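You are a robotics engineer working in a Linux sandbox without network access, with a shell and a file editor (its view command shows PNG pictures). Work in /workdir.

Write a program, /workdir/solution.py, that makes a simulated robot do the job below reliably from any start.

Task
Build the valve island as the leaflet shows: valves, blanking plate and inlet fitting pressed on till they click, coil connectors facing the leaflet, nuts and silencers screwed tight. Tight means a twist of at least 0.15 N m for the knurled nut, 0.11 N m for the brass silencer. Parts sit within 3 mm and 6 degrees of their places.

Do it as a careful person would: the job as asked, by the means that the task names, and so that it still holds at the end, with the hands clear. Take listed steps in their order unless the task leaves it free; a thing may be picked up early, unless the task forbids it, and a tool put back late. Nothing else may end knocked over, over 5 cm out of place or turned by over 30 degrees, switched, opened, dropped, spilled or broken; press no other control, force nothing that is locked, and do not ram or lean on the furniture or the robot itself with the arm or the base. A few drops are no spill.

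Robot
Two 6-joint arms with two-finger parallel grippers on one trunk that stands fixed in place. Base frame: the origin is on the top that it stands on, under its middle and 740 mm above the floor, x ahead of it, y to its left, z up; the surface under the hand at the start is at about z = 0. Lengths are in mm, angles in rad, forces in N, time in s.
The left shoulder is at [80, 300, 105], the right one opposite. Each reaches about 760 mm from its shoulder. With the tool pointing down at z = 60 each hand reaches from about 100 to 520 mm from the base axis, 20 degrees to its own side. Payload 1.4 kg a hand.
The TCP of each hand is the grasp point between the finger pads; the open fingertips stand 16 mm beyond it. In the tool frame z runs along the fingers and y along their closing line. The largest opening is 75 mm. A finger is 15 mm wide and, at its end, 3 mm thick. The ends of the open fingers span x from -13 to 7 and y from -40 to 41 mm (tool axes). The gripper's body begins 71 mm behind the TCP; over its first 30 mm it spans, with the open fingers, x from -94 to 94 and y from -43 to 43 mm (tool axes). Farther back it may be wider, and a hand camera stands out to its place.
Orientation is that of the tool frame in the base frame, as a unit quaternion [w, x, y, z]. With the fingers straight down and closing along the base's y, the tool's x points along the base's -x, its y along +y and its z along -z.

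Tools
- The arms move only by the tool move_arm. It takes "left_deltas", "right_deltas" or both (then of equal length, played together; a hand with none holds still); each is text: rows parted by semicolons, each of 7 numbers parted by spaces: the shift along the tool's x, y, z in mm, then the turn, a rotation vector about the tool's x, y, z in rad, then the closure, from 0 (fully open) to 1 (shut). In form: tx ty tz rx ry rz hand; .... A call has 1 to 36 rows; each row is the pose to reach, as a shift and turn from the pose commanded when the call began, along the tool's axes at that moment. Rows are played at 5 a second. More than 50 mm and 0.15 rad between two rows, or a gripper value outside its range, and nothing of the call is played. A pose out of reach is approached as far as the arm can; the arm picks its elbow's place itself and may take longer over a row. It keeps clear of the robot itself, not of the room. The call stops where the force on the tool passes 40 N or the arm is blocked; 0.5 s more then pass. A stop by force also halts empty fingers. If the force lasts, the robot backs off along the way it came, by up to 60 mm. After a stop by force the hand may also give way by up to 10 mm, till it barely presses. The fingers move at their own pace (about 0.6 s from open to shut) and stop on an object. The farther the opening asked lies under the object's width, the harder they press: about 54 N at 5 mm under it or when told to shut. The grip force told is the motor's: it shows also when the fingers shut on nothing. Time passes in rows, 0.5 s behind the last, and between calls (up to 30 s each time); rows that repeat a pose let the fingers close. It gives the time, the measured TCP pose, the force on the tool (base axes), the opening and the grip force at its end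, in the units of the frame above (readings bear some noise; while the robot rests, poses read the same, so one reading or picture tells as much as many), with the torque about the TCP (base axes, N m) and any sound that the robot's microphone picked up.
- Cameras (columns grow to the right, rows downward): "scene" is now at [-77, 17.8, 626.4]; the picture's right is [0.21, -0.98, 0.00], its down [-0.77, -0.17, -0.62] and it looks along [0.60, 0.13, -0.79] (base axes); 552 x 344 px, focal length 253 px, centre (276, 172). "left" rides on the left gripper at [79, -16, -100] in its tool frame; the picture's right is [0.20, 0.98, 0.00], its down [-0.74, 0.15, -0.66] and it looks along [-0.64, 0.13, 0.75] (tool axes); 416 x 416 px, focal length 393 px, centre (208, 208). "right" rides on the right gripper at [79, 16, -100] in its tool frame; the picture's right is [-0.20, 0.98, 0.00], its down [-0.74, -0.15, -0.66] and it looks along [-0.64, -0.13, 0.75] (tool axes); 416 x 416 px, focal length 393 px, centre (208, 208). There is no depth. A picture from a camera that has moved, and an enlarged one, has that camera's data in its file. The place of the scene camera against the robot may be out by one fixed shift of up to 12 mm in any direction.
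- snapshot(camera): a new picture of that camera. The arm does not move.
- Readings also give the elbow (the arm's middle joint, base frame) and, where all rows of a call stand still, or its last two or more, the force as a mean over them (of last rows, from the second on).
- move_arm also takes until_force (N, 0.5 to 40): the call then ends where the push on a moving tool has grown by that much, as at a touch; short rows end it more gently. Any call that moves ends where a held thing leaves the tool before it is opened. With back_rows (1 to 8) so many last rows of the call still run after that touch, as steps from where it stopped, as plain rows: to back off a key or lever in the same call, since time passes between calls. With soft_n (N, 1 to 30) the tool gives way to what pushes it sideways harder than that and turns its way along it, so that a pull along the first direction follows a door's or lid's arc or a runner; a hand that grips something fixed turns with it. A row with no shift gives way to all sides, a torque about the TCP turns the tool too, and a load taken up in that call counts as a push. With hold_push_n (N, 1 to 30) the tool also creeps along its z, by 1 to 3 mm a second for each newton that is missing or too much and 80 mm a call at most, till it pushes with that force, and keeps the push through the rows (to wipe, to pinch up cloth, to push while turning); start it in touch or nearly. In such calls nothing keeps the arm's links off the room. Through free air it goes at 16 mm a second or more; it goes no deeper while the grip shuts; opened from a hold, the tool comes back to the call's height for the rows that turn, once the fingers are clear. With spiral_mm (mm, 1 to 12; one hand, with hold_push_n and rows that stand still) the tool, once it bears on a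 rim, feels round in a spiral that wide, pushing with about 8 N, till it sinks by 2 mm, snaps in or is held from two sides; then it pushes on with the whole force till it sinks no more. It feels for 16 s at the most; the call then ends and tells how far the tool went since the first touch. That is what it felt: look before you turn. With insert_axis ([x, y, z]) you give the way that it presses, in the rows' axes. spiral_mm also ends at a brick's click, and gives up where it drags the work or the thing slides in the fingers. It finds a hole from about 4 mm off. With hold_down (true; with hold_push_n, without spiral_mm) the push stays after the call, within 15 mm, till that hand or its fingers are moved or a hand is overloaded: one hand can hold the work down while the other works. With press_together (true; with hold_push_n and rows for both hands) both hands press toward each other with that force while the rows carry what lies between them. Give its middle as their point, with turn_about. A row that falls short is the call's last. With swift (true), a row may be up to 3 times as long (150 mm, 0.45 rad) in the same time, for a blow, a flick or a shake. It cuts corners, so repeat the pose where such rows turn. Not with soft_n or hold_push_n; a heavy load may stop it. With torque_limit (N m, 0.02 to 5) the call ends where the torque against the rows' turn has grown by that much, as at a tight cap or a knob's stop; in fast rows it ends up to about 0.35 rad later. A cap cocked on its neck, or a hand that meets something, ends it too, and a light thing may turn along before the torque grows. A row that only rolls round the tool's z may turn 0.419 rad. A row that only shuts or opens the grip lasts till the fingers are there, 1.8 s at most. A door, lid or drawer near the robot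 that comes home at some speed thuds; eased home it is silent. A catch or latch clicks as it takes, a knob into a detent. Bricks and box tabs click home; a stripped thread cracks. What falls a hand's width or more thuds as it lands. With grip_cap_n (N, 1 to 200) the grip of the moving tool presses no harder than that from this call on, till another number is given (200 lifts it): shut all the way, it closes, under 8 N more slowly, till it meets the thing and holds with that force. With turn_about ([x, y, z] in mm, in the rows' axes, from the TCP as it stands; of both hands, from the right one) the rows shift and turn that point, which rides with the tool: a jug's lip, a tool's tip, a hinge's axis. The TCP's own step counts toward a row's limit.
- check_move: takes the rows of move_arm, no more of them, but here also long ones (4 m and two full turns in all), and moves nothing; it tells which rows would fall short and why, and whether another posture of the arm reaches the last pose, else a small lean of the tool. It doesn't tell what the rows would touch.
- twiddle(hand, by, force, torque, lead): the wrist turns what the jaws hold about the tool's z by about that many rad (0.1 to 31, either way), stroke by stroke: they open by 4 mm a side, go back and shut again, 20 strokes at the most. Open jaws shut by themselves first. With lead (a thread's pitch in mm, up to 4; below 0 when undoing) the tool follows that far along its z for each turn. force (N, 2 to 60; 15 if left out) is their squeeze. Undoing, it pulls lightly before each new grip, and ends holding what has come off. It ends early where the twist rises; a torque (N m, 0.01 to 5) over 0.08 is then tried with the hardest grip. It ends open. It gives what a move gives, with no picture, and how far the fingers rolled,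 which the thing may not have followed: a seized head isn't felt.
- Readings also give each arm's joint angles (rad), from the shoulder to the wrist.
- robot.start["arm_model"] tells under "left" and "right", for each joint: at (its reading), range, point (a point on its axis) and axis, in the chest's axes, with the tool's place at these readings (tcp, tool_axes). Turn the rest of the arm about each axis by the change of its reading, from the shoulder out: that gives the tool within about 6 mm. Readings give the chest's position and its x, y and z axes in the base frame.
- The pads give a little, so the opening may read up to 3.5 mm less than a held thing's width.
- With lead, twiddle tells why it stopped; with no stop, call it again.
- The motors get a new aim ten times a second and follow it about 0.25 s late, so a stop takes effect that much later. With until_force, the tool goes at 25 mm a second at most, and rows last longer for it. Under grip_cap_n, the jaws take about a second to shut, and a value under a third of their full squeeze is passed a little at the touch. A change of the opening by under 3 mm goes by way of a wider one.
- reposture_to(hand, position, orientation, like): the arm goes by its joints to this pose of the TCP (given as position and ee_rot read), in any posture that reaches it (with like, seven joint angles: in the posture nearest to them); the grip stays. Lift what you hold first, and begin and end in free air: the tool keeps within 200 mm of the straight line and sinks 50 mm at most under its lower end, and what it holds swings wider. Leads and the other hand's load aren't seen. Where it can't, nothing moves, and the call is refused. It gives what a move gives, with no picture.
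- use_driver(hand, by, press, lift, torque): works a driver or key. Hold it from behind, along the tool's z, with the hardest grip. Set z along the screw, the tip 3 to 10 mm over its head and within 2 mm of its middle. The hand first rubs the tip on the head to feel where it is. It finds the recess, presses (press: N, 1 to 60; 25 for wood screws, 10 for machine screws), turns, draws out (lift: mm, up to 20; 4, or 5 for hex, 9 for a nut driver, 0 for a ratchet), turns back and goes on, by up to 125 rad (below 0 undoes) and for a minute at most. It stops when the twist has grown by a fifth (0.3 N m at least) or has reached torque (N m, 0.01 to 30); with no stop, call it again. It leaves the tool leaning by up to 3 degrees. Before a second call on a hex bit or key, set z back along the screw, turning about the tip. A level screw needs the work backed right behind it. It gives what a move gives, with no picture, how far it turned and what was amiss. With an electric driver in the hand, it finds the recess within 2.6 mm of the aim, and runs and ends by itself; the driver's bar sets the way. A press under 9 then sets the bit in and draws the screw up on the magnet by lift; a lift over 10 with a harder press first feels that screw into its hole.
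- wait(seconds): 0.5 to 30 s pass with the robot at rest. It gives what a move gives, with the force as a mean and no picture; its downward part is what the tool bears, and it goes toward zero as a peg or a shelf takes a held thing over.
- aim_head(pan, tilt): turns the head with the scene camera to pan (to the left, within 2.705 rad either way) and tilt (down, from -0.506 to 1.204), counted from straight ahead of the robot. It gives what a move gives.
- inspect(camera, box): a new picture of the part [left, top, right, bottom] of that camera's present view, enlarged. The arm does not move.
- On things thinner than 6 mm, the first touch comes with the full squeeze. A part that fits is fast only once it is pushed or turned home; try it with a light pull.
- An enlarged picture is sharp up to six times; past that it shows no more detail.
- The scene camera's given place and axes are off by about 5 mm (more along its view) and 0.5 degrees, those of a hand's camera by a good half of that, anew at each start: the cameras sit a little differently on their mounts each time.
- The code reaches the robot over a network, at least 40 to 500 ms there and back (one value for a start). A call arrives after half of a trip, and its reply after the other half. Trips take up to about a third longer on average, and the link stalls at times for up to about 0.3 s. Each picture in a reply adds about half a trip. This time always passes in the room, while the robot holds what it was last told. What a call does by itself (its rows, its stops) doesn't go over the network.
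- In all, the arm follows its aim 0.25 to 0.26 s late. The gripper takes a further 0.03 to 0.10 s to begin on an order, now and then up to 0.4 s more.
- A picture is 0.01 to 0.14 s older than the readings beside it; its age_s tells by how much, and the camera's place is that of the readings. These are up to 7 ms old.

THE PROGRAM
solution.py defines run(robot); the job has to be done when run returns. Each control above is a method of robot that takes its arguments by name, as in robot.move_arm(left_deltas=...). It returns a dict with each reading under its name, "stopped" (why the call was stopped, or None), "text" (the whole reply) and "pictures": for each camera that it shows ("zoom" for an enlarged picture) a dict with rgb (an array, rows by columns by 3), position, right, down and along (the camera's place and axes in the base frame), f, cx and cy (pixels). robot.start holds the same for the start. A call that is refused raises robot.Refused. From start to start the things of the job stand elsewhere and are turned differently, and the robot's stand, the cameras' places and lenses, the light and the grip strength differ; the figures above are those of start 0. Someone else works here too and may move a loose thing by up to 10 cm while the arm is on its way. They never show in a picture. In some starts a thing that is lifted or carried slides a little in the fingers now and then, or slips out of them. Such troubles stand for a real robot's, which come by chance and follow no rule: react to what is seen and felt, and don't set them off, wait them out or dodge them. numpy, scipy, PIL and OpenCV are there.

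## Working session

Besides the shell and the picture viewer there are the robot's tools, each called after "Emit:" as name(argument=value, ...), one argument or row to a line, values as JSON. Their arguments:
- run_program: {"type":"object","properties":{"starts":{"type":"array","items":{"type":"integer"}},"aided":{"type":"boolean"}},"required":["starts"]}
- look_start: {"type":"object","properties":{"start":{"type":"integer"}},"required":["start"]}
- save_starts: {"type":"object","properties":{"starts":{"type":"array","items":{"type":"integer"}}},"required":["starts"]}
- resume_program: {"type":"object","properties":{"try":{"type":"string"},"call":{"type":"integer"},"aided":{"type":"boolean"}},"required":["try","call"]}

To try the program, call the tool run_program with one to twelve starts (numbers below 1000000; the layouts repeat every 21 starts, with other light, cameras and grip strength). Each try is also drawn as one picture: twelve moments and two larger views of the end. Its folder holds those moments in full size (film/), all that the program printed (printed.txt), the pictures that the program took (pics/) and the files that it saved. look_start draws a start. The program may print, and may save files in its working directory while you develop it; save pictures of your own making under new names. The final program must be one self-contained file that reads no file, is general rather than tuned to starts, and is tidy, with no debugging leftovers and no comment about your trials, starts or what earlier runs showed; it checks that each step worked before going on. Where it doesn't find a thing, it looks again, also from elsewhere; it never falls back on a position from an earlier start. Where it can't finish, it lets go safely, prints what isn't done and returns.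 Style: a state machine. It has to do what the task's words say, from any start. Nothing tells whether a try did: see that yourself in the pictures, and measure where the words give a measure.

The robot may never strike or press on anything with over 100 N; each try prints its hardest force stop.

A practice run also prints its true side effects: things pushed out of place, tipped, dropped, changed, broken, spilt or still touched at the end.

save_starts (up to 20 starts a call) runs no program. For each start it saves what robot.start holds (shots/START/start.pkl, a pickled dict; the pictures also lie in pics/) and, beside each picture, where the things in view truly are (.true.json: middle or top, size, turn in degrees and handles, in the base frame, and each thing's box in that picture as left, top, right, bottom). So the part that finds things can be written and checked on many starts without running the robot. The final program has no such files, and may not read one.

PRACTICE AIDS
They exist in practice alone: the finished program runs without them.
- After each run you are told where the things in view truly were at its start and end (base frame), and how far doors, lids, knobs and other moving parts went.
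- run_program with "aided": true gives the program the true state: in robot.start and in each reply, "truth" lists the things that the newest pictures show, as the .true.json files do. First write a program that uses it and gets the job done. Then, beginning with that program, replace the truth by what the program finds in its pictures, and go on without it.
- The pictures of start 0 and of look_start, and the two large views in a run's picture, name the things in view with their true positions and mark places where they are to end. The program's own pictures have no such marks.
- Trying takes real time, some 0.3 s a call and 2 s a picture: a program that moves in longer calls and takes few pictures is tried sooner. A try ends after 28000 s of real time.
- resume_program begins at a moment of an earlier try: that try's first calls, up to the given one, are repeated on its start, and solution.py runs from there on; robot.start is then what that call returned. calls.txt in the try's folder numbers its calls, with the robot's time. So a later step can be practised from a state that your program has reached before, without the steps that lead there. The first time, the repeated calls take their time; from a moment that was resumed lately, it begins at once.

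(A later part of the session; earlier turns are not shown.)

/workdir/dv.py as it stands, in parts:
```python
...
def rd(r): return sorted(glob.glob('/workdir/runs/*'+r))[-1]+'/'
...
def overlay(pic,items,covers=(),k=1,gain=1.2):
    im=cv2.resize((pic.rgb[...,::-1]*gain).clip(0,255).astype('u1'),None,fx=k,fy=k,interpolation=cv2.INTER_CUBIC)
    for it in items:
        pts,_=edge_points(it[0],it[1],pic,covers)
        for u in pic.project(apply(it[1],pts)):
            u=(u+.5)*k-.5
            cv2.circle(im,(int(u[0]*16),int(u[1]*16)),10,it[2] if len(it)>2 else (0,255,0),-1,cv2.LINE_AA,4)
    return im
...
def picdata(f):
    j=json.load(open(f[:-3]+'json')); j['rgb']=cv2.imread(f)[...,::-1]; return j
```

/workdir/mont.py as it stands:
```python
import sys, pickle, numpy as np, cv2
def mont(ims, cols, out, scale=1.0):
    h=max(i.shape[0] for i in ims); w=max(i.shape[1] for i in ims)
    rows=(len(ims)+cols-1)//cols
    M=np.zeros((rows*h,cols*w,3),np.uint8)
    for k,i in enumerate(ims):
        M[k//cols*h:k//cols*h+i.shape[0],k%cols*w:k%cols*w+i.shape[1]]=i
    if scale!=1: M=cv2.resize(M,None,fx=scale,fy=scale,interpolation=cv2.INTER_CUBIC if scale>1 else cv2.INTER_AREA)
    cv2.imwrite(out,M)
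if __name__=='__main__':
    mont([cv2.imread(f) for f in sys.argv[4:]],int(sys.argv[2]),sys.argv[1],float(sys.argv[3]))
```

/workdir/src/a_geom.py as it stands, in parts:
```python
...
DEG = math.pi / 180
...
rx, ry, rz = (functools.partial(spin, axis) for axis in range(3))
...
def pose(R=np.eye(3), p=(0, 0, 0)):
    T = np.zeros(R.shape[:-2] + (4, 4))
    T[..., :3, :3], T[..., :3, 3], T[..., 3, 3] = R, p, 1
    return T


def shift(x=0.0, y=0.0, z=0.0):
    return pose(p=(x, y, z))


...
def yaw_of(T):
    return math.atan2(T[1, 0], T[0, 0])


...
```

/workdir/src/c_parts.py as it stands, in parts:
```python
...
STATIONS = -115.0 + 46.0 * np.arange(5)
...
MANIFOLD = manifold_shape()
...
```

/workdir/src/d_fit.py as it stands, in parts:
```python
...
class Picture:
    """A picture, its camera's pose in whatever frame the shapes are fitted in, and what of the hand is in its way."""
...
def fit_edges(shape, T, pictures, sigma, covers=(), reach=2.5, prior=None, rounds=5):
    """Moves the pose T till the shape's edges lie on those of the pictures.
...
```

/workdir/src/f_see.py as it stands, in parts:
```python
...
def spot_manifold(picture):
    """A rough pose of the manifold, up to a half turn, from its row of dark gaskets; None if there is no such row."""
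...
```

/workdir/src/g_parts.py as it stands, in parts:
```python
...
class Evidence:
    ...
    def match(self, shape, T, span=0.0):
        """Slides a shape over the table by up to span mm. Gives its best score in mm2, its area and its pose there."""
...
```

Emit:
run_program(
  starts=[63,66,71,78,86,88,94,100,106,111,114,118],
  aided=true,
)

```text
start 63: the program ran to its end; ended at 1266 s after 725 calls; force stops 0; side effects: vi blank is still touched; picture: runs/040_start63/film.png
truly, at the start (base frame, mm): solenoid coil middle [423.0, -174.0, 14.0], turned -135.0 degrees; solenoid coil middle [172.0, -4.0, 14.0], turned 114.0 degrees; solenoid coil middle [249.0, 15.0, 14.0], turned -122.0 degrees; solenoid coil middle [272.0, 268.0, 14.0], turned -67.0 degrees; blue valve middle [457.0, 496.0, 33.0], turned 158.0 degrees; knurled nut middle [232.0, 322.0, 8.0], turned 46.0 degrees; red valve middle [610.0, 320.0, 33.0], turned -50.0 degrees; knurled nut middle [309.0, 208.0, 8.0], turned 35.0 degrees; green valve middle [540.0, 251.0, 33.0], turned -62.0 degrees; knurled nut middle [515.0, 138.0, 8.0], turned -131.0 degrees; yellow valve middle [763.0, 345.0, 33.0], turned -39.0 degrees; knurled nut middle [474.0, -92.0, 8.0], turned 6.0 degrees; brass silencer middle [598.0, 156.0, 22.0], turned -117.0 degrees; brass silencer middle [231.0, 128.0, 22.0], turned 132.0 degrees; blue inlet fitting middle [419.0, 104.0, 20.0], turned 62.0 degrees; blanking plate middle [710.0, 627.0, 8.0], turned -162.0 degrees
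truly, at the end (base frame, mm): solenoid coil middle [423.0, -174.0, 14.0], turned -135.0 degrees; solenoid coil middle [172.0, -4.0, 14.0], turned 114.0 degrees; solenoid coil middle [249.0, 15.0, 14.0], turned -122.0 degrees; solenoid coil middle [272.0, 268.0, 14.0], turned -67.0 degrees; knurled nut middle [232.0, 322.0, 8.0], turned 46.0 degrees; red valve middle [610.0, 320.0, 33.0], turned -50.0 degrees; knurled nut middle [309.0, 208.0, 8.0], turned 35.0 degrees; green valve middle [534.0, 228.0, 33.0], turned -82.0 degrees; knurled nut middle [515.0, 138.0, 8.0], turned -131.0 degrees; yellow valve middle [763.0, 345.0, 33.0], turned -39.0 degrees; knurled nut middle [474.0, -92.0, 8.0], turned 6.0 degrees; brass silencer middle [301.0, 103.0, 57.0], turned 129.0 degrees; brass silencer middle [534.0, 336.0, 57.0], turned -133.0 degrees; blue inlet fitting middle [334.0, 136.0, 46.0], turned -22.0 degrees; blanking plate middle [433.0, 236.0, 49.0], turned -135.0 degrees; leaflet middle [713.0, 40.0, 133.0], turned -138.0 degrees

start 66: the program ran to its end; ended at 1430 s after 1079 calls; force stops 0; side effects: vi valve1 is still touched; picture: runs/040_start66/film.png
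truly, at the start (base frame, mm): solenoid coil middle [288.0, -203.0, 14.0], turned -138.0 degrees; solenoid coil middle [376.0, -417.0, 14.0], turned -169.0 degrees; solenoid coil middle [639.0, -331.0, 14.0], turned -78.0 degrees; blue valve middle [438.0, -123.0, 33.0], turned 55.0 degrees; knurled nut middle [759.0, -385.0, 8.0], turned 104.0 degrees; red valve middle [305.0, 4.0, 33.0], turned 126.0 degrees; knurled nut middle [617.0, -195.0, 8.0], turned 168.0 degrees; green valve middle [256.0, 99.0, 33.0], turned 81.0 degrees; knurled nut middle [366.0, -306.0, 8.0], turned -54.0 degrees; yellow valve middle [263.0, -302.0, 33.0], turned 44.0 degrees; knurled nut middle [399.0, -346.0, 8.0], turned 133.0 degrees; brass silencer middle [619.0, -234.0, 22.0], turned -147.0 degrees; brass silencer middle [582.0, -278.0, 22.0], turned -29.0 degrees; blue inlet fitting middle [498.0, -161.0, 20.0], turned -157.0 degrees; blanking plate middle [153.0, -23.0, 8.0], turned 179.0 degrees; leaflet middle [666.0, 6.0, 133.0], turned -50.0 degrees
truly, at the end (base frame, mm): solenoid coil middle [291.0, -208.0, 14.0], turned -138.0 degrees; blue valve middle [438.0, -123.0, 33.0], turned 55.0 degrees; red valve middle [365.0, -171.0, 89.0], turned -45.0 degrees; knurled nut middle [617.0, -195.0, 8.0], turned 168.0 degrees; knurled nut middle [375.0, -312.0, 8.0], turned -56.0 degrees; yellow valve middle [263.0, -302.0, 33.0], turned 44.0 degrees; blue inlet fitting middle [501.0, -303.0, 46.0], turned -40.0 degrees; blanking plate middle [332.0, -175.0, 48.0], turned 113.0 degrees; leaflet middle [666.0, 6.0, 133.0], turned -50.0 degrees

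start 71: the program ran to its end; ended at 1345 s after 920 calls; force stops 0; side effects: vi valve1 is still touched; picture: runs/040_start71/film.png
truly, at the start (base frame, mm): solenoid coil middle [88.0, 78.0, 14.0], turned -72.0 degrees; solenoid coil middle [209.0, 64.0, 14.0], turned -139.0 degrees; solenoid coil middle [188.0, 233.0, 14.0], turned -135.0 degrees; solenoid coil middle [291.0, -4.0, 14.0], turned -78.0 degrees; blue valve middle [747.0, 341.0, 33.0], turned -89.0 degrees; knurled nut middle [319.0, 210.0, 8.0], turned 126.0 degrees; red valve middle [324.0, 333.0, 33.0], turned 9.0 degrees; knurled nut middle [380.0, -105.0, 8.0], turned -70.0 degrees; green valve middle [518.0, 497.0, 33.0], turned 61.0 degrees; knurled nut middle [231.0, -125.0, 8.0], turned 68.0 degrees; yellow valve middle [816.0, 378.0, 33.0], turned 35.0 degrees; knurled nut middle [417.0, 84.0, 8.0], turned 23.0 degrees; brass silencer middle [561.0, 393.0, 22.0], turned -52.0 degrees; brass silencer middle [496.0, 432.0, 22.0], turned 146.0 degrees; blue inlet fitting middle [619.0, 346.0, 20.0], turned -142.0 degrees; leaflet middle [635.0, 1.0, 133.0], turned -135.0 degrees
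truly, at the end (base frame, mm): solenoid coil middle [88.0, 78.0, 14.0], turned -72.0 degrees; solenoid coil middle [198.0, 57.0, 14.0], turned -166.0 degrees; solenoid coil middle [188.0, 233.0, 14.0], turned -135.0 degrees; solenoid coil middle [291.0, -4.0, 14.0], turned -78.0 degrees; blue valve middle [747.0, 341.0, 33.0], turned -89.0 degrees; knurled nut middle [312.0, 201.0, 8.0], turned -174.0 degrees; red valve middle [250.0, 287.0, 35.0], turned -80.0 degrees; knurled nut middle [380.0, -105.0, 8.0], turned -70.0 degrees; green valve middle [247.0, 188.0, 13.0], turned -141.0 degrees; knurled nut middle [231.0, -125.0, 8.0], turned 68.0 degrees; yellow valve middle [816.0, 378.0, 33.0], turned 35.0 degrees; knurled nut middle [417.0, 84.0, 8.0], turned 23.0 degrees; brass silencer middle [301.0, 103.0, 57.0], turned 69.0 degrees; brass silencer middle [534.0, 336.0, 57.0], turned 120.0 degrees; blue inlet fitting middle [334.0, 136.0, 46.0], turned 53.0 degrees; blanking plate middle [314.0, 452.0, 8.0], turned -116.0 degrees

start 78: the program ran to its end; ended at 264 s after 178 calls; force stops 0; side effects: none; picture: runs/040_start78/film.png
truly, at the start (base frame, mm): solenoid coil middle [316.0, -424.0, 14.0], turned -25.0 degrees; solenoid coil middle [254.0, -360.0, 14.0], turned -44.0 degrees; blue valve middle [277.0, 191.0, 33.0], turned 7.0 degrees; knurled nut middle [562.0, -321.0, 8.0], turned 116.0 degrees; red valve middle [296.0, 80.0, 33.0], turned 131.0 degrees; knurled nut middle [357.0, -358.0, 8.0], turned 137.0 degrees; green valve middle [161.0, -278.0, 33.0], turned -172.0 degrees; knurled nut middle [601.0, -255.0, 8.0], turned 54.0 degrees; yellow valve middle [201.0, 108.0, 33.0], turned -115.0 degrees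; knurled nut middle [494.0, -174.0, 8.0], turned -148.0 degrees; brass silencer middle [366.0, 23.0, 22.0], turned -68.0 degrees; brass silencer middle [252.0, -254.0, 22.0], turned -143.0 degrees; blue inlet fitting middle [338.0, -94.0, 20.0], turned 138.0 degrees; blanking plate middle [129.0, -87.0, 8.0], turned -125.0 degrees; leaflet middle [555.0, 67.0, 133.0], turned -48.0 degrees
truly, at the end (base frame, mm): solenoid coil middle [316.0, -424.0, 14.0], turned -25.0 degrees; solenoid coil middle [586.0, -459.0, 14.0], turned -126.0 degrees; solenoid coil middle [592.0, -597.0, 14.0], turned 88.0 degrees; solenoid coil middle [254.0, -360.0, 14.0], turned -44.0 degrees; blue valve middle [277.0, 191.0, 33.0], turned 7.0 degrees; knurled nut middle [562.0, -321.0, 8.0], turned 116.0 degrees; red valve middle [296.0, 80.0, 33.0], turned 131.0 degrees; knurled nut middle [357.0, -358.0, 8.0], turned 137.0 degrees; green valve middle [161.0, -278.0, 33.0], turned -172.0 degrees; knurled nut middle [601.0, -255.0, 8.0], turned 54.0 degrees; yellow valve middle [201.0, 108.0, 33.0], turned -115.0 degrees; knurled nut middle [494.0, -174.0, 8.0], turned -148.0 degrees; brass silencer middle [366.0, 23.0, 22.0], turned -68.0 degrees; brass silencer middle [252.0, -254.0, 22.0], turned -143.0 degrees; blue inlet fitting middle [338.0, -94.0, 20.0], turned 138.0 degrees; blanking plate middle [129.0, -87.0, 8.0], turned -125.0 degrees
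Not done: all of it

start 86: the program ran to its end; ended at 1262 s after 851 calls; force stops 0; side effects: none; picture: runs/040_start86/film.png
truly, at the start (base frame, mm): solenoid coil middle [497.0, -218.0, 14.0], turned 74.0 degrees; solenoid coil middle [454.0, -338.0, 14.0], turned -53.0 degrees; solenoid coil middle [580.0, -369.0, 14.0], turned 90.0 degrees; solenoid coil middle [551.0, -157.0, 14.0], turned -170.0 degrees; blue valve middle [326.0, 214.0, 33.0], turned -71.0 degrees; knurled nut middle [331.0, -62.0, 8.0], turned -52.0 degrees; red valve middle [199.0, -127.0, 33.0], turned 70.0 degrees; knurled nut middle [274.0, -280.0, 8.0], turned 128.0 degrees; green valve middle [249.0, 123.0, 33.0], turned 152.0 degrees; knurled nut middle [446.0, -177.0, 8.0], turned 106.0 degrees; yellow valve middle [175.0, 8.0, 33.0], turned 123.0 degrees; knurled nut middle [556.0, -502.0, 8.0], turned 42.0 degrees; brass silencer middle [208.0, -209.0, 22.0], turned -41.0 degrees; brass silencer middle [391.0, -81.0, 22.0], turned -156.0 degrees; blue inlet fitting middle [496.0, -71.0, 20.0], turned 44.0 degrees; blanking plate middle [179.0, 193.0, 8.0], turned 130.0 degrees
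truly, at the end (base frame, mm): solenoid coil middle [315.0, -82.0, 82.0], turned -45.0 degrees; solenoid coil middle [283.0, -50.0, 82.0], turned 136.0 degrees; solenoid coil middle [580.0, -369.0, 14.0], turned 90.0 degrees; solenoid coil middle [551.0, -157.0, 14.0], turned -170.0 degrees; blue valve middle [265.0, -67.0, 73.0], turned -46.0 degrees; knurled nut middle [330.0, -62.0, 8.0], turned -53.0 degrees; red valve middle [298.0, -100.0, 73.0], turned -45.0 degrees; knurled nut middle [349.0, -344.0, 8.0], turned 122.0 degrees; green valve middle [249.0, 123.0, 33.0], turned 152.0 degrees; yellow valve middle [175.0, 8.0, 33.0], turned 123.0 degrees; knurled nut middle [279.0, -54.0, 111.0], turned 42.0 degrees; brass silencer middle [208.0, -209.0, 22.0], turned -41.0 degrees; brass silencer middle [420.0, -114.0, 9.0], turned -133.0 degrees; blue inlet fitting middle [496.0, -71.0, 20.0], turned 44.0 degrees

start 88: the program ran to its end; ended at 1248 s after 878 calls; force stops 0; side effects: none; picture: runs/040_start88/film.png
truly, at the start (base frame, mm): solenoid coil middle [529.0, -198.0, 14.0], turned 4.0 degrees; solenoid coil middle [598.0, -396.0, 14.0], turned -82.0 degrees; solenoid coil middle [668.0, -344.0, 14.0], turned 86.0 degrees; solenoid coil middle [492.0, -386.0, 14.0], turned -127.0 degrees; blue valve middle [389.0, -86.0, 33.0], turned 30.0 degrees; knurled nut middle [592.0, -182.0, 8.0], turned -18.0 degrees; red valve middle [114.0, 66.0, 33.0], turned -110.0 degrees; knurled nut middle [675.0, -197.0, 8.0], turned 112.0 degrees; green valve middle [254.0, 38.0, 33.0], turned -88.0 degrees; yellow valve middle [185.0, -246.0, 33.0], turned 168.0 degrees; knurled nut middle [463.0, -156.0, 8.0], turned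 38.0 degrees; brass silencer middle [501.0, -129.0, 22.0], turned 9.0 degrees; brass silencer middle [436.0, -322.0, 22.0], turned 83.0 degrees; blue inlet fitting middle [418.0, 40.0, 20.0], turned 163.0 degrees; blanking plate middle [168.0, -18.0, 8.0], turned 175.0 degrees; leaflet middle [581.0, 64.0, 133.0], turned -47.0 degrees
truly, at the end (base frame, mm): solenoid coil middle [388.0, -100.0, 14.0], turned 61.0 degrees; solenoid coil middle [598.0, -396.0, 14.0], turned -82.0 degrees; solenoid coil middle [351.0, -117.0, 82.0], turned -44.0 degrees; solenoid coil middle [318.0, -85.0, 82.0], turned -44.0 degrees; blue valve middle [301.0, -103.0, 73.0], turned -45.0 degrees; knurled nut middle [541.0, -58.0, 12.0], turned 42.0 degrees; red valve middle [333.0, -135.0, 73.0], turned -46.0 degrees; knurled nut middle [347.0, -122.0, 111.0], turned 45.0 degrees; knurled nut middle [314.0, -89.0, 104.0], turned 100.0 degrees; brass silencer middle [540.0, -173.0, 9.0], turned -16.0 degrees; brass silencer middle [436.0, -322.0, 22.0], turned 83.0 degrees; blue inlet fitting middle [418.0, 40.0, 20.0], turned 163.0 degrees; leaflet middle [581.0, 64.0, 133.0], turned -47.0 degrees
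The valve island is built.

start 94: the program ran to its end; ended at 1162 s after 819 calls; force stops 0; side effects: none; picture: runs/040_start94/film.png
truly, at the start (base frame, mm): solenoid coil middle [499.0, -47.0, 14.0], turned -137.0 degrees; solenoid coil middle [319.0, -268.0, 14.0], turned -26.0 degrees; solenoid coil middle [508.0, -176.0, 14.0], turned 148.0 degrees; solenoid coil middle [608.0, -389.0, 14.0], turned 42.0 degrees; blue valve middle [206.0, -141.0, 33.0], turned 144.0 degrees; knurled nut middle [457.0, -333.0, 8.0], turned -139.0 degrees; red valve middle [306.0, 220.0, 33.0], turned -33.0 degrees; green valve middle [291.0, 7.0, 33.0], turned -153.0 degrees; yellow valve middle [116.0, 12.0, 33.0], turned -111.0 degrees; knurled nut middle [569.0, -416.0, 8.0], turned -168.0 degrees; brass silencer middle [358.0, 103.0, 22.0], turned 99.0 degrees; brass silencer middle [597.0, -161.0, 22.0], turned 87.0 degrees; blue inlet fitting middle [249.0, -218.0, 20.0], turned 5.0 degrees; blanking plate middle [86.0, 120.0, 8.0], turned -17.0 degrees; leaflet middle [566.0, 113.0, 133.0], turned -45.0 degrees
truly, at the end (base frame, mm): solenoid coil middle [499.0, -47.0, 14.0], turned -137.0 degrees; solenoid coil middle [318.0, -85.0, 82.0], turned 136.0 degrees; solenoid coil middle [351.0, -118.0, 82.0], turned -45.0 degrees; solenoid coil middle [608.0, -389.0, 14.0], turned 42.0 degrees; blue valve middle [301.0, -103.0, 73.0], turned -46.0 degrees; knurled nut middle [347.0, -122.0, 112.0], turned -141.0 degrees; red valve middle [333.0, -135.0, 73.0], turned -45.0 degrees; knurled nut middle [314.0, -89.0, 111.0], turned 11.0 degrees; green valve middle [291.0, 7.0, 33.0], turned -153.0 degrees; knurled nut middle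 [510.0, -575.0, 8.0], turned -98.0 degrees; yellow valve middle [116.0, 12.0, 33.0], turned -111.0 degrees; knurled nut middle [409.0, -222.0, 48.0], turned -88.0 degrees; brass silencer middle [358.0, 103.0, 22.0], turned 99.0 degrees; brass silencer middle [597.0, -161.0, 22.0], turned 87.0 degrees; blue inlet fitting middle [249.0, -218.0, 20.0], turned 5.0 degrees; blanking plate middle [86.0, 120.0, 8.0], turned -17.0 degrees
The valve island is built.

start 100: the program ran to its end; ended at 1271 s after 707 calls; force stops 0; side effects: vi nut0 is still touched; picture: runs/040_start100/film.png
truly, at the start (base frame, mm): solenoid coil middle [47.0, -126.0, 14.0], turned -80.0 degrees; solenoid coil middle [43.0, 132.0, 14.0], turned 72.0 degrees; solenoid coil middle [149.0, 335.0, 14.0], turned -105.0 degrees; solenoid coil middle [125.0, 4.0, 14.0], turned 126.0 degrees; blue valve middle [547.0, 316.0, 33.0], turned 160.0 degrees; knurled nut middle [299.0, 104.0, 8.0], turned 37.0 degrees; red valve middle [224.0, 456.0, 33.0], turned 78.0 degrees; knurled nut middle [478.0, 248.0, 8.0], turned 122.0 degrees; green valve middle [461.0, 384.0, 33.0], turned -53.0 degrees; knurled nut middle [401.0, 191.0, 8.0], turned 87.0 degrees; yellow valve middle [324.0, 491.0, 33.0], turned 166.0 degrees; knurled nut middle [-17.0, 331.0, 8.0], turned -85.0 degrees; brass silencer middle [505.0, 508.0, 22.0], turned -131.0 degrees; brass silencer middle [274.0, 190.0, 22.0], turned 4.0 degrees; blue inlet fitting middle [377.0, 270.0, 20.0], turned -19.0 degrees; blanking plate middle [643.0, 531.0, 8.0], turned 125.0 degrees
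truly, at the end (base frame, mm): knurled nut middle [300.0, 103.0, 32.0], turned 38.0 degrees; knurled nut middle [478.0, 248.0, 8.0], turned 122.0 degrees; knurled nut middle [401.0, 191.0, 8.0], turned 87.0 degrees; yellow valve middle [324.0, 491.0, 33.0], turned 166.0 degrees; brass silencer middle [274.0, 190.0, 22.0], turned 4.0 degrees; blue inlet fitting middle [346.0, 268.0, 9.0], turned 27.0 degrees; leaflet middle [502.0, 39.0, 133.0], turned -128.0 degrees

start 106: the program ran to its end; ended at 1262 s after 866 calls; force stops 0; side effects: vi nut1 is still touched; picture: runs/040_start106/film.png
truly, at the start (base frame, mm): solenoid coil middle [289.0, 282.0, 14.0], turned 140.0 degrees; solenoid coil middle [245.0, 185.0, 14.0], turned 115.0 degrees; solenoid coil middle [176.0, 118.0, 14.0], turned 34.0 degrees; solenoid coil middle [263.0, -56.0, 14.0], turned 88.0 degrees; blue valve middle [681.0, 254.0, 33.0], turned -92.0 degrees; knurled nut middle [175.0, -89.0, 8.0], turned 68.0 degrees; knurled nut middle [366.0, 266.0, 8.0], turned 86.0 degrees; green valve middle [524.0, 361.0, 33.0], turned 147.0 degrees; knurled nut middle [245.0, -172.0, 8.0], turned 66.0 degrees; yellow valve middle [617.0, 196.0, 33.0], turned 46.0 degrees; brass silencer middle [429.0, 352.0, 22.0], turned 9.0 degrees; brass silencer middle [522.0, 197.0, 22.0], turned 56.0 degrees; blue inlet fitting middle [332.0, -81.0, 20.0], turned -78.0 degrees; blanking plate middle [563.0, 289.0, 8.0], turned 140.0 degrees; leaflet middle [579.0, -77.0, 133.0], turned -132.0 degrees
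truly, at the end (base frame, mm): solenoid coil middle [370.0, 482.0, 12.0], turned -47.0 degrees; solenoid coil middle [348.0, 115.0, 82.0], turned -135.0 degrees; blue valve middle [681.0, 254.0, 33.0], turned -92.0 degrees; red valve middle [738.0, 484.0, 33.0], turned -38.0 degrees; knurled nut middle [367.0, 266.0, 33.0], turned 87.0 degrees; green valve middle [330.0, 132.0, 73.0], turned -135.0 degrees; knurled nut middle [245.0, -172.0, 8.0], turned 66.0 degrees; yellow valve middle [207.0, 184.0, 33.0], turned -87.0 degrees; knurled nut middle [359.0, 162.0, 52.0], turned 111.0 degrees; brass silencer middle [522.0, 197.0, 22.0], turned 56.0 degrees; blanking plate middle [563.0, 289.0, 8.0], turned 140.0 degrees; leaflet middle [579.0, -77.0, 133.0], turned -132.0 degrees

start 111: the program ran to its end; ended at 1097 s after 634 calls; force stops 0; side effects: none; picture: runs/040_start111/film.png
truly, at the start (base frame, mm): solenoid coil middle [69.0, -83.0, 14.0], turned 122.0 degrees; solenoid coil middle [142.0, 270.0, 14.0], turned 179.0 degrees; solenoid coil middle [378.0, 174.0, 14.0], turned -83.0 degrees; solenoid coil middle [111.0, 23.0, 14.0], turned -155.0 degrees; blue valve middle [312.0, 624.0, 33.0], turned 37.0 degrees; knurled nut middle [484.0, -42.0, 8.0], turned 42.0 degrees; red valve middle [53.0, 493.0, 33.0], turned -28.0 degrees; green valve middle [217.0, 684.0, 33.0], turned -125.0 degrees; knurled nut middle [415.0, -29.0, 8.0], turned 21.0 degrees; yellow valve middle [319.0, 756.0, 33.0], turned -56.0 degrees; knurled nut middle [199.0, 262.0, 8.0], turned -92.0 degrees; brass silencer middle [441.0, 285.0, 22.0], turned 176.0 degrees; blue inlet fitting middle [196.0, 183.0, 9.0], turned 140.0 degrees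; blanking plate middle [416.0, 717.0, 8.0], turned 136.0 degrees; leaflet middle [589.0, 395.0, 133.0], turned -93.0 degrees
truly, at the end (base frame, mm): solenoid coil middle [325.0, -29.0, 14.0], turned -149.0 degrees; solenoid coil middle [315.0, 277.0, 82.0], turned -90.0 degrees; solenoid coil middle [430.0, 218.0, 14.0], turned 111.0 degrees; knurled nut middle [484.0, -42.0, 8.0], turned 42.0 degrees; red valve middle [53.0, 493.0, 33.0], turned -28.0 degrees; green valve middle [290.0, 277.0, 73.0], turned -90.0 degrees; knurled nut middle [310.0, 277.0, 111.0], turned -3.0 degrees; yellow valve middle [141.0, 181.0, 13.0], turned 93.0 degrees; knurled nut middle [265.0, 248.0, 48.0], turned -125.0 degrees; brass silencer middle [447.0, 476.0, 22.0], turned -124.0 degrees; brass silencer middle [441.0, 285.0, 22.0], turned 176.0 degrees; blue inlet fitting middle [200.0, 175.0, 9.0], turned 135.0 degrees
The valve island is built.

start 114: the program ran to its end; ended at 1396 s after 899 calls; force stops 0; side effects: vi nut3 is still touched; picture: runs/040_start114/film.png
truly, at the start (base frame, mm): solenoid coil middle [507.0, -288.0, 14.0], turned 174.0 degrees; solenoid coil middle [291.0, -321.0, 14.0], turned 86.0 degrees; solenoid coil middle [393.0, -375.0, 14.0], turned -85.0 degrees; blue valve middle [45.0, -81.0, 33.0], turned -39.0 degrees; red valve middle [320.0, -119.0, 33.0], turned -136.0 degrees; knurled nut middle [674.0, -212.0, 8.0], turned 144.0 degrees; green valve middle [211.0, -291.0, 33.0], turned -153.0 degrees; knurled nut middle [410.0, -170.0, 8.0], turned 129.0 degrees; yellow valve middle [-46.0, 107.0, 33.0], turned 176.0 degrees; knurled nut middle [567.0, -470.0, 8.0], turned -68.0 degrees;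 brass silencer middle [386.0, -17.0, 22.0], turned -32.0 degrees; brass silencer middle [149.0, -94.0, 22.0], turned -2.0 degrees; blue inlet fitting middle [272.0, 30.0, 20.0], turned -138.0 degrees; blanking plate middle [290.0, 183.0, 8.0], turned 138.0 degrees; leaflet middle [563.0, 23.0, 133.0], turned -48.0 degrees
truly, at the end (base frame, mm): solenoid coil middle [380.0, -218.0, 82.0], turned -44.0 degrees; solenoid coil middle [465.0, -566.0, 14.0], turned -102.0 degrees; blue valve middle [45.0, -81.0, 33.0], turned -39.0 degrees; red valve middle [320.0, -119.0, 33.0], turned -136.0 degrees; knurled nut middle [674.0, -212.0, 8.0], turned 144.0 degrees; green valve middle [363.0, -235.0, 73.0], turned -45.0 degrees; knurled nut middle [376.0, -222.0, 111.0], turned -164.0 degrees; yellow valve middle [354.0, -552.0, 35.0], turned 121.0 degrees; knurled nut middle [377.0, -218.0, 127.0], turned -3.0 degrees; brass silencer middle [386.0, -17.0, 22.0], turned -32.0 degrees; brass silencer middle [149.0, -94.0, 22.0], turned -2.0 degrees; blue inlet fitting middle [272.0, 30.0, 20.0], turned -138.0 degrees; blanking plate middle [290.0, 183.0, 8.0], turned 138.0 degrees; leaflet middle [563.0, 23.0, 133.0], turned -48.0 degrees

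start 118: the program ran to its end; ended at 828 s after 494 calls; force stops 0; side effects: none; picture: runs/040_start118/film.png
truly, at the start (base frame, mm): solenoid coil middle [498.0, -264.0, 14.0], turned -61.0 degrees; solenoid coil middle [397.0, -351.0, 14.0], turned -119.0 degrees; solenoid coil middle [597.0, -327.0, 14.0], turned -74.0 degrees; solenoid coil middle [689.0, -364.0, 14.0], turned 125.0 degrees; blue valve middle [23.0, 116.0, 33.0], turned 179.0 degrees; knurled nut middle [261.0, 59.0, 8.0], turned -132.0 degrees; red valve middle [237.0, -343.0, 33.0], turned 112.0 degrees; knurled nut middle [650.0, -505.0, 8.0], turned 58.0 degrees; green valve middle [333.0, -115.0, 33.0], turned -124.0 degrees; yellow valve middle [229.0, 135.0, 33.0], turned -105.0 degrees; knurled nut middle [222.0, -252.0, 8.0], turned 104.0 degrees; brass silencer middle [310.0, 98.0, 22.0], turned 18.0 degrees; brass silencer middle [425.0, -66.0, 22.0], turned -41.0 degrees; blue inlet fitting middle [278.0, -226.0, 20.0], turned -179.0 degrees; blanking plate middle [105.0, -13.0, 8.0], turned 116.0 degrees; leaflet middle [562.0, 44.0, 133.0], turned -42.0 degrees
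truly, at the end (base frame, mm): solenoid coil middle [498.0, -264.0, 14.0], turned -61.0 degrees; solenoid coil middle [397.0, -351.0, 14.0], turned -119.0 degrees; solenoid coil middle [597.0, -327.0, 14.0], turned -74.0 degrees; solenoid coil middle [689.0, -364.0, 14.0], turned 125.0 degrees; knurled nut middle [261.0, 59.0, 8.0], turned -132.0 degrees; red valve middle [237.0, -343.0, 33.0], turned 112.0 degrees; knurled nut middle [650.0, -505.0, 8.0], turned 58.0 degrees; green valve middle [363.0, -236.0, 73.0], turned -45.0 degrees; knurled nut middle [344.0, -424.0, 8.0], turned -85.0 degrees; yellow valve middle [314.0, -212.0, 56.0], turned -4.0 degrees; knurled nut middle [222.0, -252.0, 8.0], turned 104.0 degrees; brass silencer middle [310.0, 98.0, 22.0], turned 18.0 degrees; brass silencer middle [425.0, -66.0, 22.0], turned -41.0 degrees; blue inlet fitting middle [278.0, -226.0, 20.0], turned -179.0 degrees; leaflet middle [562.0, 44.0, 133.0], turned -42.0 degrees
Not done: yellow valve, coil on the green valve, coil on the yellow valve, nut on the coil on the green valve, nut on the coil on the yellow valve
```

```bash
cd /workdir; cat tr; for d in runs/040_*; do echo "## $d $(grep '^==' $d/log.txt | tail -1 | cut -d'|' -f2) d:$(ls $d/d0*.pkl $d/d1*.pkl 2>/dev/null | wc -l)"; grep -E "^(LANDED|GIVEN|TROUBLE|stray|Traceback|no record)" $d/log.txt | grep -v slipped | cut -c1-90 | sed 's/TROUBLE the/!/; s/\.[0-9]\+\([] )]\)/\1/g' | tr '\n' ';' | cut -c1-1100; echo; done
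```

```text
#!/bin/bash
# tr RUN : troubles with the state they came in
for d in /workdir/runs/$1*; do echo "--- $(basename $d) $(grep '^==' $d/log.txt | tail -n1)"; awk '/^== /{s=$2" "$4} /^TROUBLE|Error/{sub("TROUBLE ",""); sub("the commanded pose.*",""); if($0==l){printf " +%s", s} else {printf "%s  %s: %s", (l?"\n":""), s, substr($0,1,130)}; l=$0} END{if(l)print ""}' $d/log.txt; done
## runs/040_start100  cpu 370 MB 174 d:1
TROUBLE a pose is out of reach;TROUBLE a pose is out of reach;TROUBLE a pose is out of reach;LANDED blue (([-135 82 48] 39 (0 95)) ([-60 86 20] 0 (0 40)));stray blue (0 [425 323 48] 37);LANDED coil (([-106 63 14] 180 (0 28)) ([56 -120 14] 0 (0 28)));stray coil (0 [392 317 14] 1);stray coil (0 [20 -14 58] 140);stray coil (0 [429 346 14] 3);stray coil (0 [12 -33 23] 95);stray coil (0 [396 313 28] 120);stray coil (0 [429 346 14] 176);stray coil (0 [205 152 57] 139);LANDED coil (([-77 76 22] 90 (0 44)) ([-108 64 14] 180 (0 28)) ([5;stray coil (0 [378 287 23] 89);stray coil (-0 [335 61 65] 92);LANDED nut (([-193 -69 8] 0 (0 16)));stray nut (0 [360 473 14] 132);stray nut (-0 [337 72 122] 45);

## runs/040_start106  cpu 334 MB 111 d:2
LANDED yellow (([71 -118 33] 0 (0 66)));stray yellow (0 [201 186 33] 0);stray yellow (0 [224 163 55] 95);stray yellow None;GIVEN UP yellow valve;LANDED coil (([113 -13 54] 0 (40 68)));stray coil (0 [400 63 144] 123);stray coil (0 [246 81 57] 44);stray coil (-0 [605 78 98] 137);stray coil (0 [245 82 53] 2);GIVEN UP coil on the green valve;! coil is not where it was;stray coil (0 [306 460 34] 82);! coil is not where it was;stray coil (0 [366 484 12] 89);LANDED nut (([-20 3 52] 90 (36 67)));stray nut (0 [353 162 54] 117);stray nut (0 [355 164 52] 99);

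## runs/040_start111  cpu 209 MB 110 d:1
LANDED yellow (([119 -150 13] 90 (0 26)));stray yellow None;GIVEN UP yellow valve;LANDED coil (([82 139 14] 0 (0 28)));stray coil (0 [430 218 15] 177);LANDED nut (([52 -25 48] 180 (40 56)));stray nut (0 [266 248 47] 173);stray nut (0 [265 246 49] 120);stray nut (0 [472 359 94] 70);GIVEN UP nut on the coil on the green valve;

## runs/040_start114  cpu 197 MB 217 d:2
LANDED yellow (([-29 -66 20] 140 (-24 65)));stray yellow (0 [256 -236 19] 138);GIVEN UP yellow valve;LANDED coil (([284 -68 14] 180 (0 28)));stray coil (-0 [472 -153 110] 79);! nut is not where it was;LANDED nut (([33 23 112] 0 (103 120)));stray nut (0 [499 -143 119] 63);stray nut (0 [554 -465 24] 169);! nut on the coil on the green valve does not go in;! nut on the coil on the green valve does not go in;

## runs/040_start118  cpu 213 MB 108 d:1
! yellow is not held as it should be;LANDED yellow (([-22 -20 56] 145 (14 98)));! yellow valve has turned in the fingers;! left hand doesn't find the manifold;! left hand doesn't find the manifold;! left hand doesn't find the manifold;! left hand doesn't find the manifold;! left hand doesn't find the manifold;! left hand doesn't find the manifold;! left hand doesn't find the manifold;! left hand doesn't find the manifold;! left hand doesn't find the manifold;! left hand doesn't find the manifold;! left hand doesn't find the manifold;! left hand doesn't find the manifold;! left hand doesn't find the manifold;! left hand doesn't find the manifold;! left hand doesn't find the manifold;! left hand doesn't find the manifold;! left hand doesn't find the manifold;

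## runs/040_start63  cpu 157 MB 236 d:0
TROUBLE a pose is out of reach;stray plate (0 [538 521 9] 179);LANDED silencer (([-148 79 9] 93 (-6 24)));LANDED silencer (([264 131 9] 93 (-6 24)));stray silencer (0 [326 -66 9] 90);LANDED fitting (([100 173 9] 90 (-5 22)));stray fitting (0 [468 24 12] 94);! fitting is not where it was;LANDED plate (([-96 -191 8] 0 (0 16)));stray plate (-0 [524 171 127] 136);

## runs/040_start66  cpu 200 MB 237 d:2
LANDED silencer (([-154 59 9] 93 (-1 19)));! silencer is not where it was;LANDED silencer (([216 179 9] 93 (-6 24)));stray silencer (0 [688 -235 10] 89);LANDED plate (([-80 -13 51] 173 (39 64)));stray plate (0 [266 -178 38] 93);stray plate (0 [466 -82 125] 92);stray plate (0 [536 -212 139] 108);stray plate (-0 [371 -194 38] 67);GIVEN UP plate;LANDED fitting (([148 -23 49] 90 (35 62)));stray fitting (0 [496 -328 49] 92);LANDED red (([15 -81 24] 96 (-4 51)));! red is not where it was;! red valve does not go in;! red valve does not go in;

## runs/040_start71  cpu 284 MB 217 d:3
LANDED silencer (([-149 -19 62] 0 (40 83)));LANDED silencer (([235 -10 9] 93 (-6 24)));stray silencer (0 [248 66 3] 92);LANDED plate (([-1 -24 53] 90 (40 66)));stray plate (0 [404 244 53] 89);stray plate (0 [400 239 54] 89);stray plate (0 [314 455 34] 89);stray plate (0 [314 456 8] 1);GIVEN UP plate;! fitting is not where it was;LANDED fitting (([99 7 60] 0 (40 80)));stray fitting (0 [347 153 64] 68);LANDED red (([72 -175 35] 90 (0 70)));stray red None;stray red None;stray red None;stray red None;stray red None;stray red None;GIVEN UP red valve;! green is not where it was;stray green (0 [325 411 43] 23);LANDED green (([138 -114 13] 90 (0 26)));stray green None;! fingers did not close on the green;

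## runs/040_start78  cpu 21 MB 83 d:0
! leaflet can't be read;! leaflet can't be read;! leaflet can't be read;! leaflet can't be read;! leaflet can't be read;! leaflet can't be read;! leaflet can't be read;! leaflet can't be read;! leaflet can't be read;! leaflet can't be read;! leaflet can't be read;! leaflet can't be read;! leaflet can't be read;! leaflet can't be read;! leaflet can't be read;! leaflet can't be read;! leaflet can't be read;! leaflet can't be read;! leaflet can't be read;! leaflet can't be read;

## runs/040_start86  cpu 259 MB 225 d:2
LANDED blue (([-113 1 53] 90 (40 66)) ([60 161 20] 0 (0 40)));stray blue (0 [253 -59 53] 89);LANDED coil (([-39 66 12] 90 (0 24)));stray coil (0 [355 -63 9] 68);LANDED coil (([6 94 12] 90 (0 24)));stray coil (0 [404 -75 12] 88);LANDED nut (([-85 29 99] 49 (82 116)));stray nut (0 [294 -58 100] 120);stray nut (0 [355 -324 11] 85);stray nut None;GIVEN UP nut on the coil on the blue valve;

## runs/040_start88  cpu 284 MB 182 d:0
LANDED blue (([-47 -132 13] 90 (0 26)) ([-129 184 20] 0 (0 40)));stray blue None;LANDED coil (([-105 -85 22] 90 (0 44)));stray coil (0 [239 -164 21] 90);stray coil (0 [353 -359 25] 92);LANDED coil (([-51 64 14] 180 (0 28)));stray coil (0 [384 -98 14] 101);stray coil (0 [385 -97 13] 7);stray coil (-0 [719 -41 -2] 114);stray coil (0 [378 -95 25] 121);stray coil (0 [385 -98 14] 0);GIVEN UP coil on the red valve;LANDED nut (([-250 149 8] 180 (0 16)));stray nut (-0 [339 -1 128] 122);LANDED nut (([27 202 12] 90 (-2 25)));stray nut (0 [481 -59 119] 109);stray nut (-0 [470 -67 122] 109);stray nut (0 [605 -116 19] 29);stray nut (0 [218 -50 11] 90);stray nut (0 [489 -14 71] 89);GIVEN UP nut on the coil on the red valve;

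## runs/040_start94  cpu 207 MB 228 d:3
LANDED red (([-87 -13 76] 16 (40 112)));stray red (0 [302 -132 79] 15);LANDED coil (([-101 -14 86] 90 (74 98)));stray coil (0 [292 -123 87] 91);LANDED coil (([47 -94 14] 0 (0 28)));stray coil (0 [440 -68 121] 106);LANDED nut (([-55 -89 8] 180 (0 16)));stray nut (0 [298 -82 65] 127);stray nut (0 [272 -209 7] 173);GIVEN UP nut on the coil on the blue valve;LANDED nut (([119 -158 11] 90 (-5 27)) ([48 -5 48] 0 (40 56)));stray nut (0 [534 -81 112] 39);stray nut (0 [347 -379 18] 91);
```

```bash
cd /workdir && cat > slips.py <<'E'
import glob,re,sys
for d in sorted(glob.glob('runs/0[3-9]*')):
    try: L=open(d+'/log.txt').read().split('\n')
    except: continue
    g=None; out=[]; n=0; drop=False; p=t=None
    for l in L:
        m=re.match(r'   #(\d+) \w+ \d+ t ([\d.]+).*\((\S+) (\S+) (\S+)\)$',l)
        if m: t0=t; t=float(m[2]); p=[float(m[i]) for i in (3,4,5)]
        if l.startswith('=='): st=l.split()[3]
        if l.startswith('at grip'): g=(t,p); n+=1; drop=False
        if l.startswith('DROPPED'): drop=True
        if 'slipped out' in l and not drop and g: out.append('%s %s %.0f-%.0fs d%d z%d'%(l.split()[2],st[:3],t0-g[0],t-g[0],((p[0]-g[1][0])**2+(p[1]-g[1][1])**2)**.5,p[2]))
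        if l.startswith('load astray'): out.append('(slid %s)'%st[:3])
    if out: print(d[5:],n,out)
E
python3 slips.py; grep -c "" runs/040_start78/log.txt; ls runs/040_start78/pics | head -14
```

```text
038_start12 8 ['blue PUS 3-6s d2 z150', '(slid SET)', 'nut FET 1-3s d0 z42']
038_start5 4 ['(slid FET)', '(slid SET)']
038_start9 5 ['(slid SET)']
039_start0 19 ['(slid INS)', '(slid FET)', 'coil INS 3-7s d79 z125']
039_start10 19 ['(slid FET)']
039_start3 6 ['(slid INS)', '(slid INS)', '(slid INS)', '(slid INS)', '(slid INS)', '(slid INS)', '(slid INS)', '(slid INS)', '(slid SET)', '(slid INS)', '(slid INS)', '(slid INS)', '(slid INS)', '(slid INS)', '(slid INS)', '(slid INS)', '(slid INS)', '(slid INS)', '(slid INS)', '(slid INS)', '(slid INS)']
039_start8 24 ['plate SET 3-10s d214 z70', '(slid FET)', '(slid SET)']
039_start9 25 ['blue SET 3-8s d50 z122', 'blue SET 3-8s d238 z109', '(slid FET)', '(slid INS)', 'nut SET 3-9s d255 z55']
040_start106 12 ['(slid FET)', '(slid FET)']
040_start118 2 ['(slid INS)', '(slid SET)']
040_start66 14 ['(slid FET)']
040_start71 15 ['plate FET 1-4s d1 z109', '(slid SET)']
040_start86 15 ['(slid FET)', '(slid SET)']
040_start94 19 ['(slid FET)']
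272
000_left.json
000_left.png
000_right.json
000_right.png
000_scene.json
000_scene.png
007_scene.json
007_scene.png
008_zoom.json
008_zoom.png
009_zoom.json
009_zoom.png
010_zoom.json
010_zoom.png
```

```bash
cd /workdir && sed -n 60,124p src/f_see.py; grep -v "^   #" runs/040_start78/log.txt | head -12; python3 mont.py tmp/a.png 3 0.8 runs/040_start78/pics/000_scene.png runs/040_start78/pics/00[789]_*.png runs/040_start78/pics/01[01]_*.png
```

```text
    """The pose of the empty rack that is screwed down between the manifold and the leaflet, or None."""
    top, fits = RACK.high * UP, []
    for x in (-100, 0, 100):
        guess = M @ shift(x, 120)
        T = on_table(search(RACK, guess, picture, apply(guess, top), 55, grain=3), picture, top)
        fits.append(fit_edges(RACK, T, [picture], [10, 10, 0.5, 0.003, 0.003, 0.05], reach=6))
    best = max(fits, key=lambda f: f.support)
    trace("rack", [f.support for f in fits], (inv(M) @ best.T)[:3, 3])
    return best.T if best.support > 0.6 else None


def find_leaflet(picture, M):
    """The pose of the sheet that leans behind the manifold, or None."""
    fits = []
    for x in (0, -100, 100):
        guess = M @ pose(rx(SHEET_SLOPE), (x, 230, 5))
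        T = search(SHEET, guess, picture, apply(guess, SHEET.centre), 90, np.arange(-12, 13, 6) * DEG, grain=8)
        T = pose(rz(yaw_of(T)) @ rx(SHEET_SLOPE), picture.on_level(picture.project(T[:3, 3]), 5))
        fits.append(fit_edges(SHEET, T, [picture], [40, 40, 3, 0.01, 0.01, 0.2], reach=25, rounds=8))
    best = max(fits, key=lambda f: f.support)
    return best.T if best.support > 0.75 else None


def read_order(picture, sheet):
    """The kinds of part on the five stations as the leaflet's view from above has them, or None."""
    panel = sample(picture.tones, plane_pixels(picture, sheet, np.arange(90, 204, 0.4), np.arange(88, 42, -0.4)))
    panel = cv2.GaussianBlur(panel - np.median(panel, (0, 1)), (0, 0), 1.5)
    ink = cv2.morphologyEx(np.uint8(panel[..., 0] < -0.15), cv2.MORPH_OPEN, np.ones((11, 11)))
    count, _, boxes, _ = cv2.connectedComponentsWithStats(ink)
    if count < 2:
        return None
    left, top, width, height, _ = max(boxes[1:], key=lambda b: b[4])
    spots = [left + width / 2 - 0.5, top + height / 2 - 0.5] + np.c_[STATIONS, np.full(5, 13)] * width / 414
    tones = sample(panel, spots[None])[0, :, 1:]
    inks = {"blue": (-0.7, -0.05), "red": (0.7, -0.35), "green": (-0.2, 0.4), "yellow": (0.8, 0.2), "plate": (0, 0)}
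    misfits = sorted((norm(tones - [inks[kind] for kind in order]).sum(), order) for order in itertools.permutations(inks))
    return misfits[0][1] if misfits[1][0] - misfits[0][0] > 0.15 and 200 < width < 250 else None


class Head:
    """The scene camera."""

    def __init__(self, robot):
        self.robot, self.whole = robot, Picture(robot.start["pictures"]["scene"])
        self.correction, self.table = pose(), None

    def placed(self, data):
        picture = Picture(data)
        picture.camera = self.correction @ picture.camera
        return picture

    def face(self, point):
        way = point - self.whole.eye
        self.robot.aim_head(pan=float(np.clip(math.atan2(way[1], way[0]), -2.0, 2.0)),
                            tilt=min(math.atan2(-way[2], norm(way[:2])), 1.2))
        self.whole = self.placed(self.robot.snapshot(camera="scene")["pictures"]["scene"])
        return self.whole

    def picture(self, points, margin):
        """A picture enlarged round these points; the head turns if they are not all in view."""
        points = np.atleast_2d(points)
        if not self.whole.shows(self.whole.project(points), margin * self.whole.scale(points.mean(0))).all():
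            self.face(points.mean(0))
        reply = self.robot.inspect(camera="scene", box=zoom_box(self.whole, points, margin))
        return self.placed(reply["pictures"]["zoom"])
== 0 t0 FIND_MANIFOLD  | cpu 0 MB 70
manifold (0.66 0.64)
rack (0.47 0.52 0.40) [-34.4 166.0 0.0]
== 8 t9 READ_LEAFLET  | cpu 1 MB 83
leaflet False False
leaflet False False
  !13 every row is in reach
leaflet False False
TROUBLE the leaflet can't be read
== 15 t18 RECOVER  | cpu 2 MB 83
== 16 t20 READ_LEAFLET  | cpu 2 MB 83
  !17 every row is in reach
```

View /workdir/tmp/a.png

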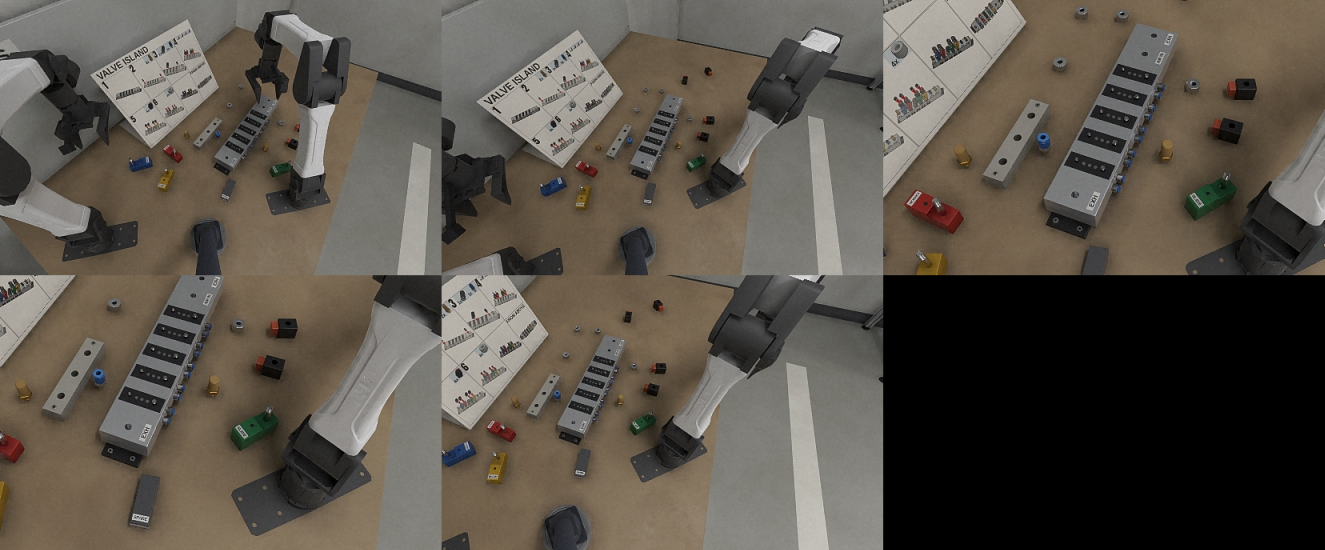

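```bash
cd /workdir && grep -h -m1 "^manifold" runs/03[5-9]*/log.txt runs/040*/log.txt | sed 's/manifold //' | tr '\n' ' '; echo; grep -h -m1 "^rack" runs/039*/log.txt runs/040*/log.txt | sed 's/rack //' | tr '\n' ' '; cat > tmp/s3.py <<'E'
exec(open("dv.py").read())
r='040_start78'
whole=Picture(picdata(rd(r)+'pics/000_scene.png')); z=Picture(picdata(rd(r)+'pics/008_zoom.png'))
rough=spot_manifold(whole); print(rough[:3,3],yaw_of(rough)/DEG)
ims=[]
for turn in (0,math.pi):
    g=rough @ pose(rz(turn)) @ shift(-STATIONS[2])
    f=fit_edges(MANIFOLD,g,[z],[20,20,1,.005,.005,.1],reach=12,rounds=7); print(f.support,f.T[:3,3],yaw_of(f.T)/DEG)
    ims.append(overlay(z,[(MANIFOLD,f.T),(MANIFOLD,g,(0,0,255))]))
cv2.imwrite('tmp/a.png',np.hstack(ims))
E
./py tmp/s3.py
```

```text
(0.72 0.93) (0.75 0.90) (0.76 0.93) (0.76 0.94) (0.76 0.94) (0.72 0.93) (0.74 0.94) (0.72 0.94) (0.75 0.93) (0.76 0.94) (0.75 0.92) (0.72 0.93) (0.73 0.84) (0.75 0.89) (0.74 0.94) (0.75 0.93) (0.74 0.93) (0.73 0.94) (0.73 0.84) (0.75 0.90) (0.72 0.93) (0.76 0.95) (0.77 0.95) (0.77 0.95) (0.77 0.95) (0.75 0.93) (0.74 0.85) (0.74 0.90) (0.68 0.85) (0.74 0.94) (0.76 0.97) (0.73 0.93) (0.75 0.91) (0.74 0.93) (0.72 0.93) (0.75 0.92) (0.66 0.64) (0.79 0.89) (0.78 0.94) (0.73 0.92) 
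(0.80 0.52 0.26) [-98.9 124.6 0.1] (0.67 0.44 0.29) [-102.0 124.5 0.1] (0.69 0.41 0.38) [-101.6 124.2 0.2] (0.70 0.36 0.29) [-100.3 124.1 0.2] (0.69 0.53 0.31) [-100.5 124.5 0.1] (0.85 0.40 0.48) [-101.8 122.7 0.1] (0.99 0.97 0.26) [-97.3 122.1 0.0] (0.83 0.40 0.28) [-98.1 123.9 0.1] (0.98 0.49 0.45) [-97.8 123.4 0.1] (0.92 0.74 0.29) [-97.8 123.0 0.1] (0.72 0.47 0.31) [-98.2 123.4 0.1] (0.85 0.46 0.33) [-100.6 123.7 0.2] (1.00 0.60 0.40) [-99.2 123.0 0.1] (0.69 0.52 0.30) [-98.6 125.2 0.0] (0.74 0.57 0.33) [-100.7 124.1 0.1] (0.94 0.69 0.24) [-98.8 123.8 0.1] (0.47 0.52 0.40) [-34.4 166.0 0.0] (0.98 0.64 0.32) [-98.1 123.2 0.1] (0.83 0.50 0.39) [-101.7 123.8 0.2] (0.73 0.52 0.36) [-99.7 124.1 0.1] [ 316. -192.    0.] 135.0
0.660482374768089 [ 303.9  -177.54   -4.14] 135.40610412316957
0.6354961832061069 [ 335.22 -208.65   -2.67] -44.66619364829139
```

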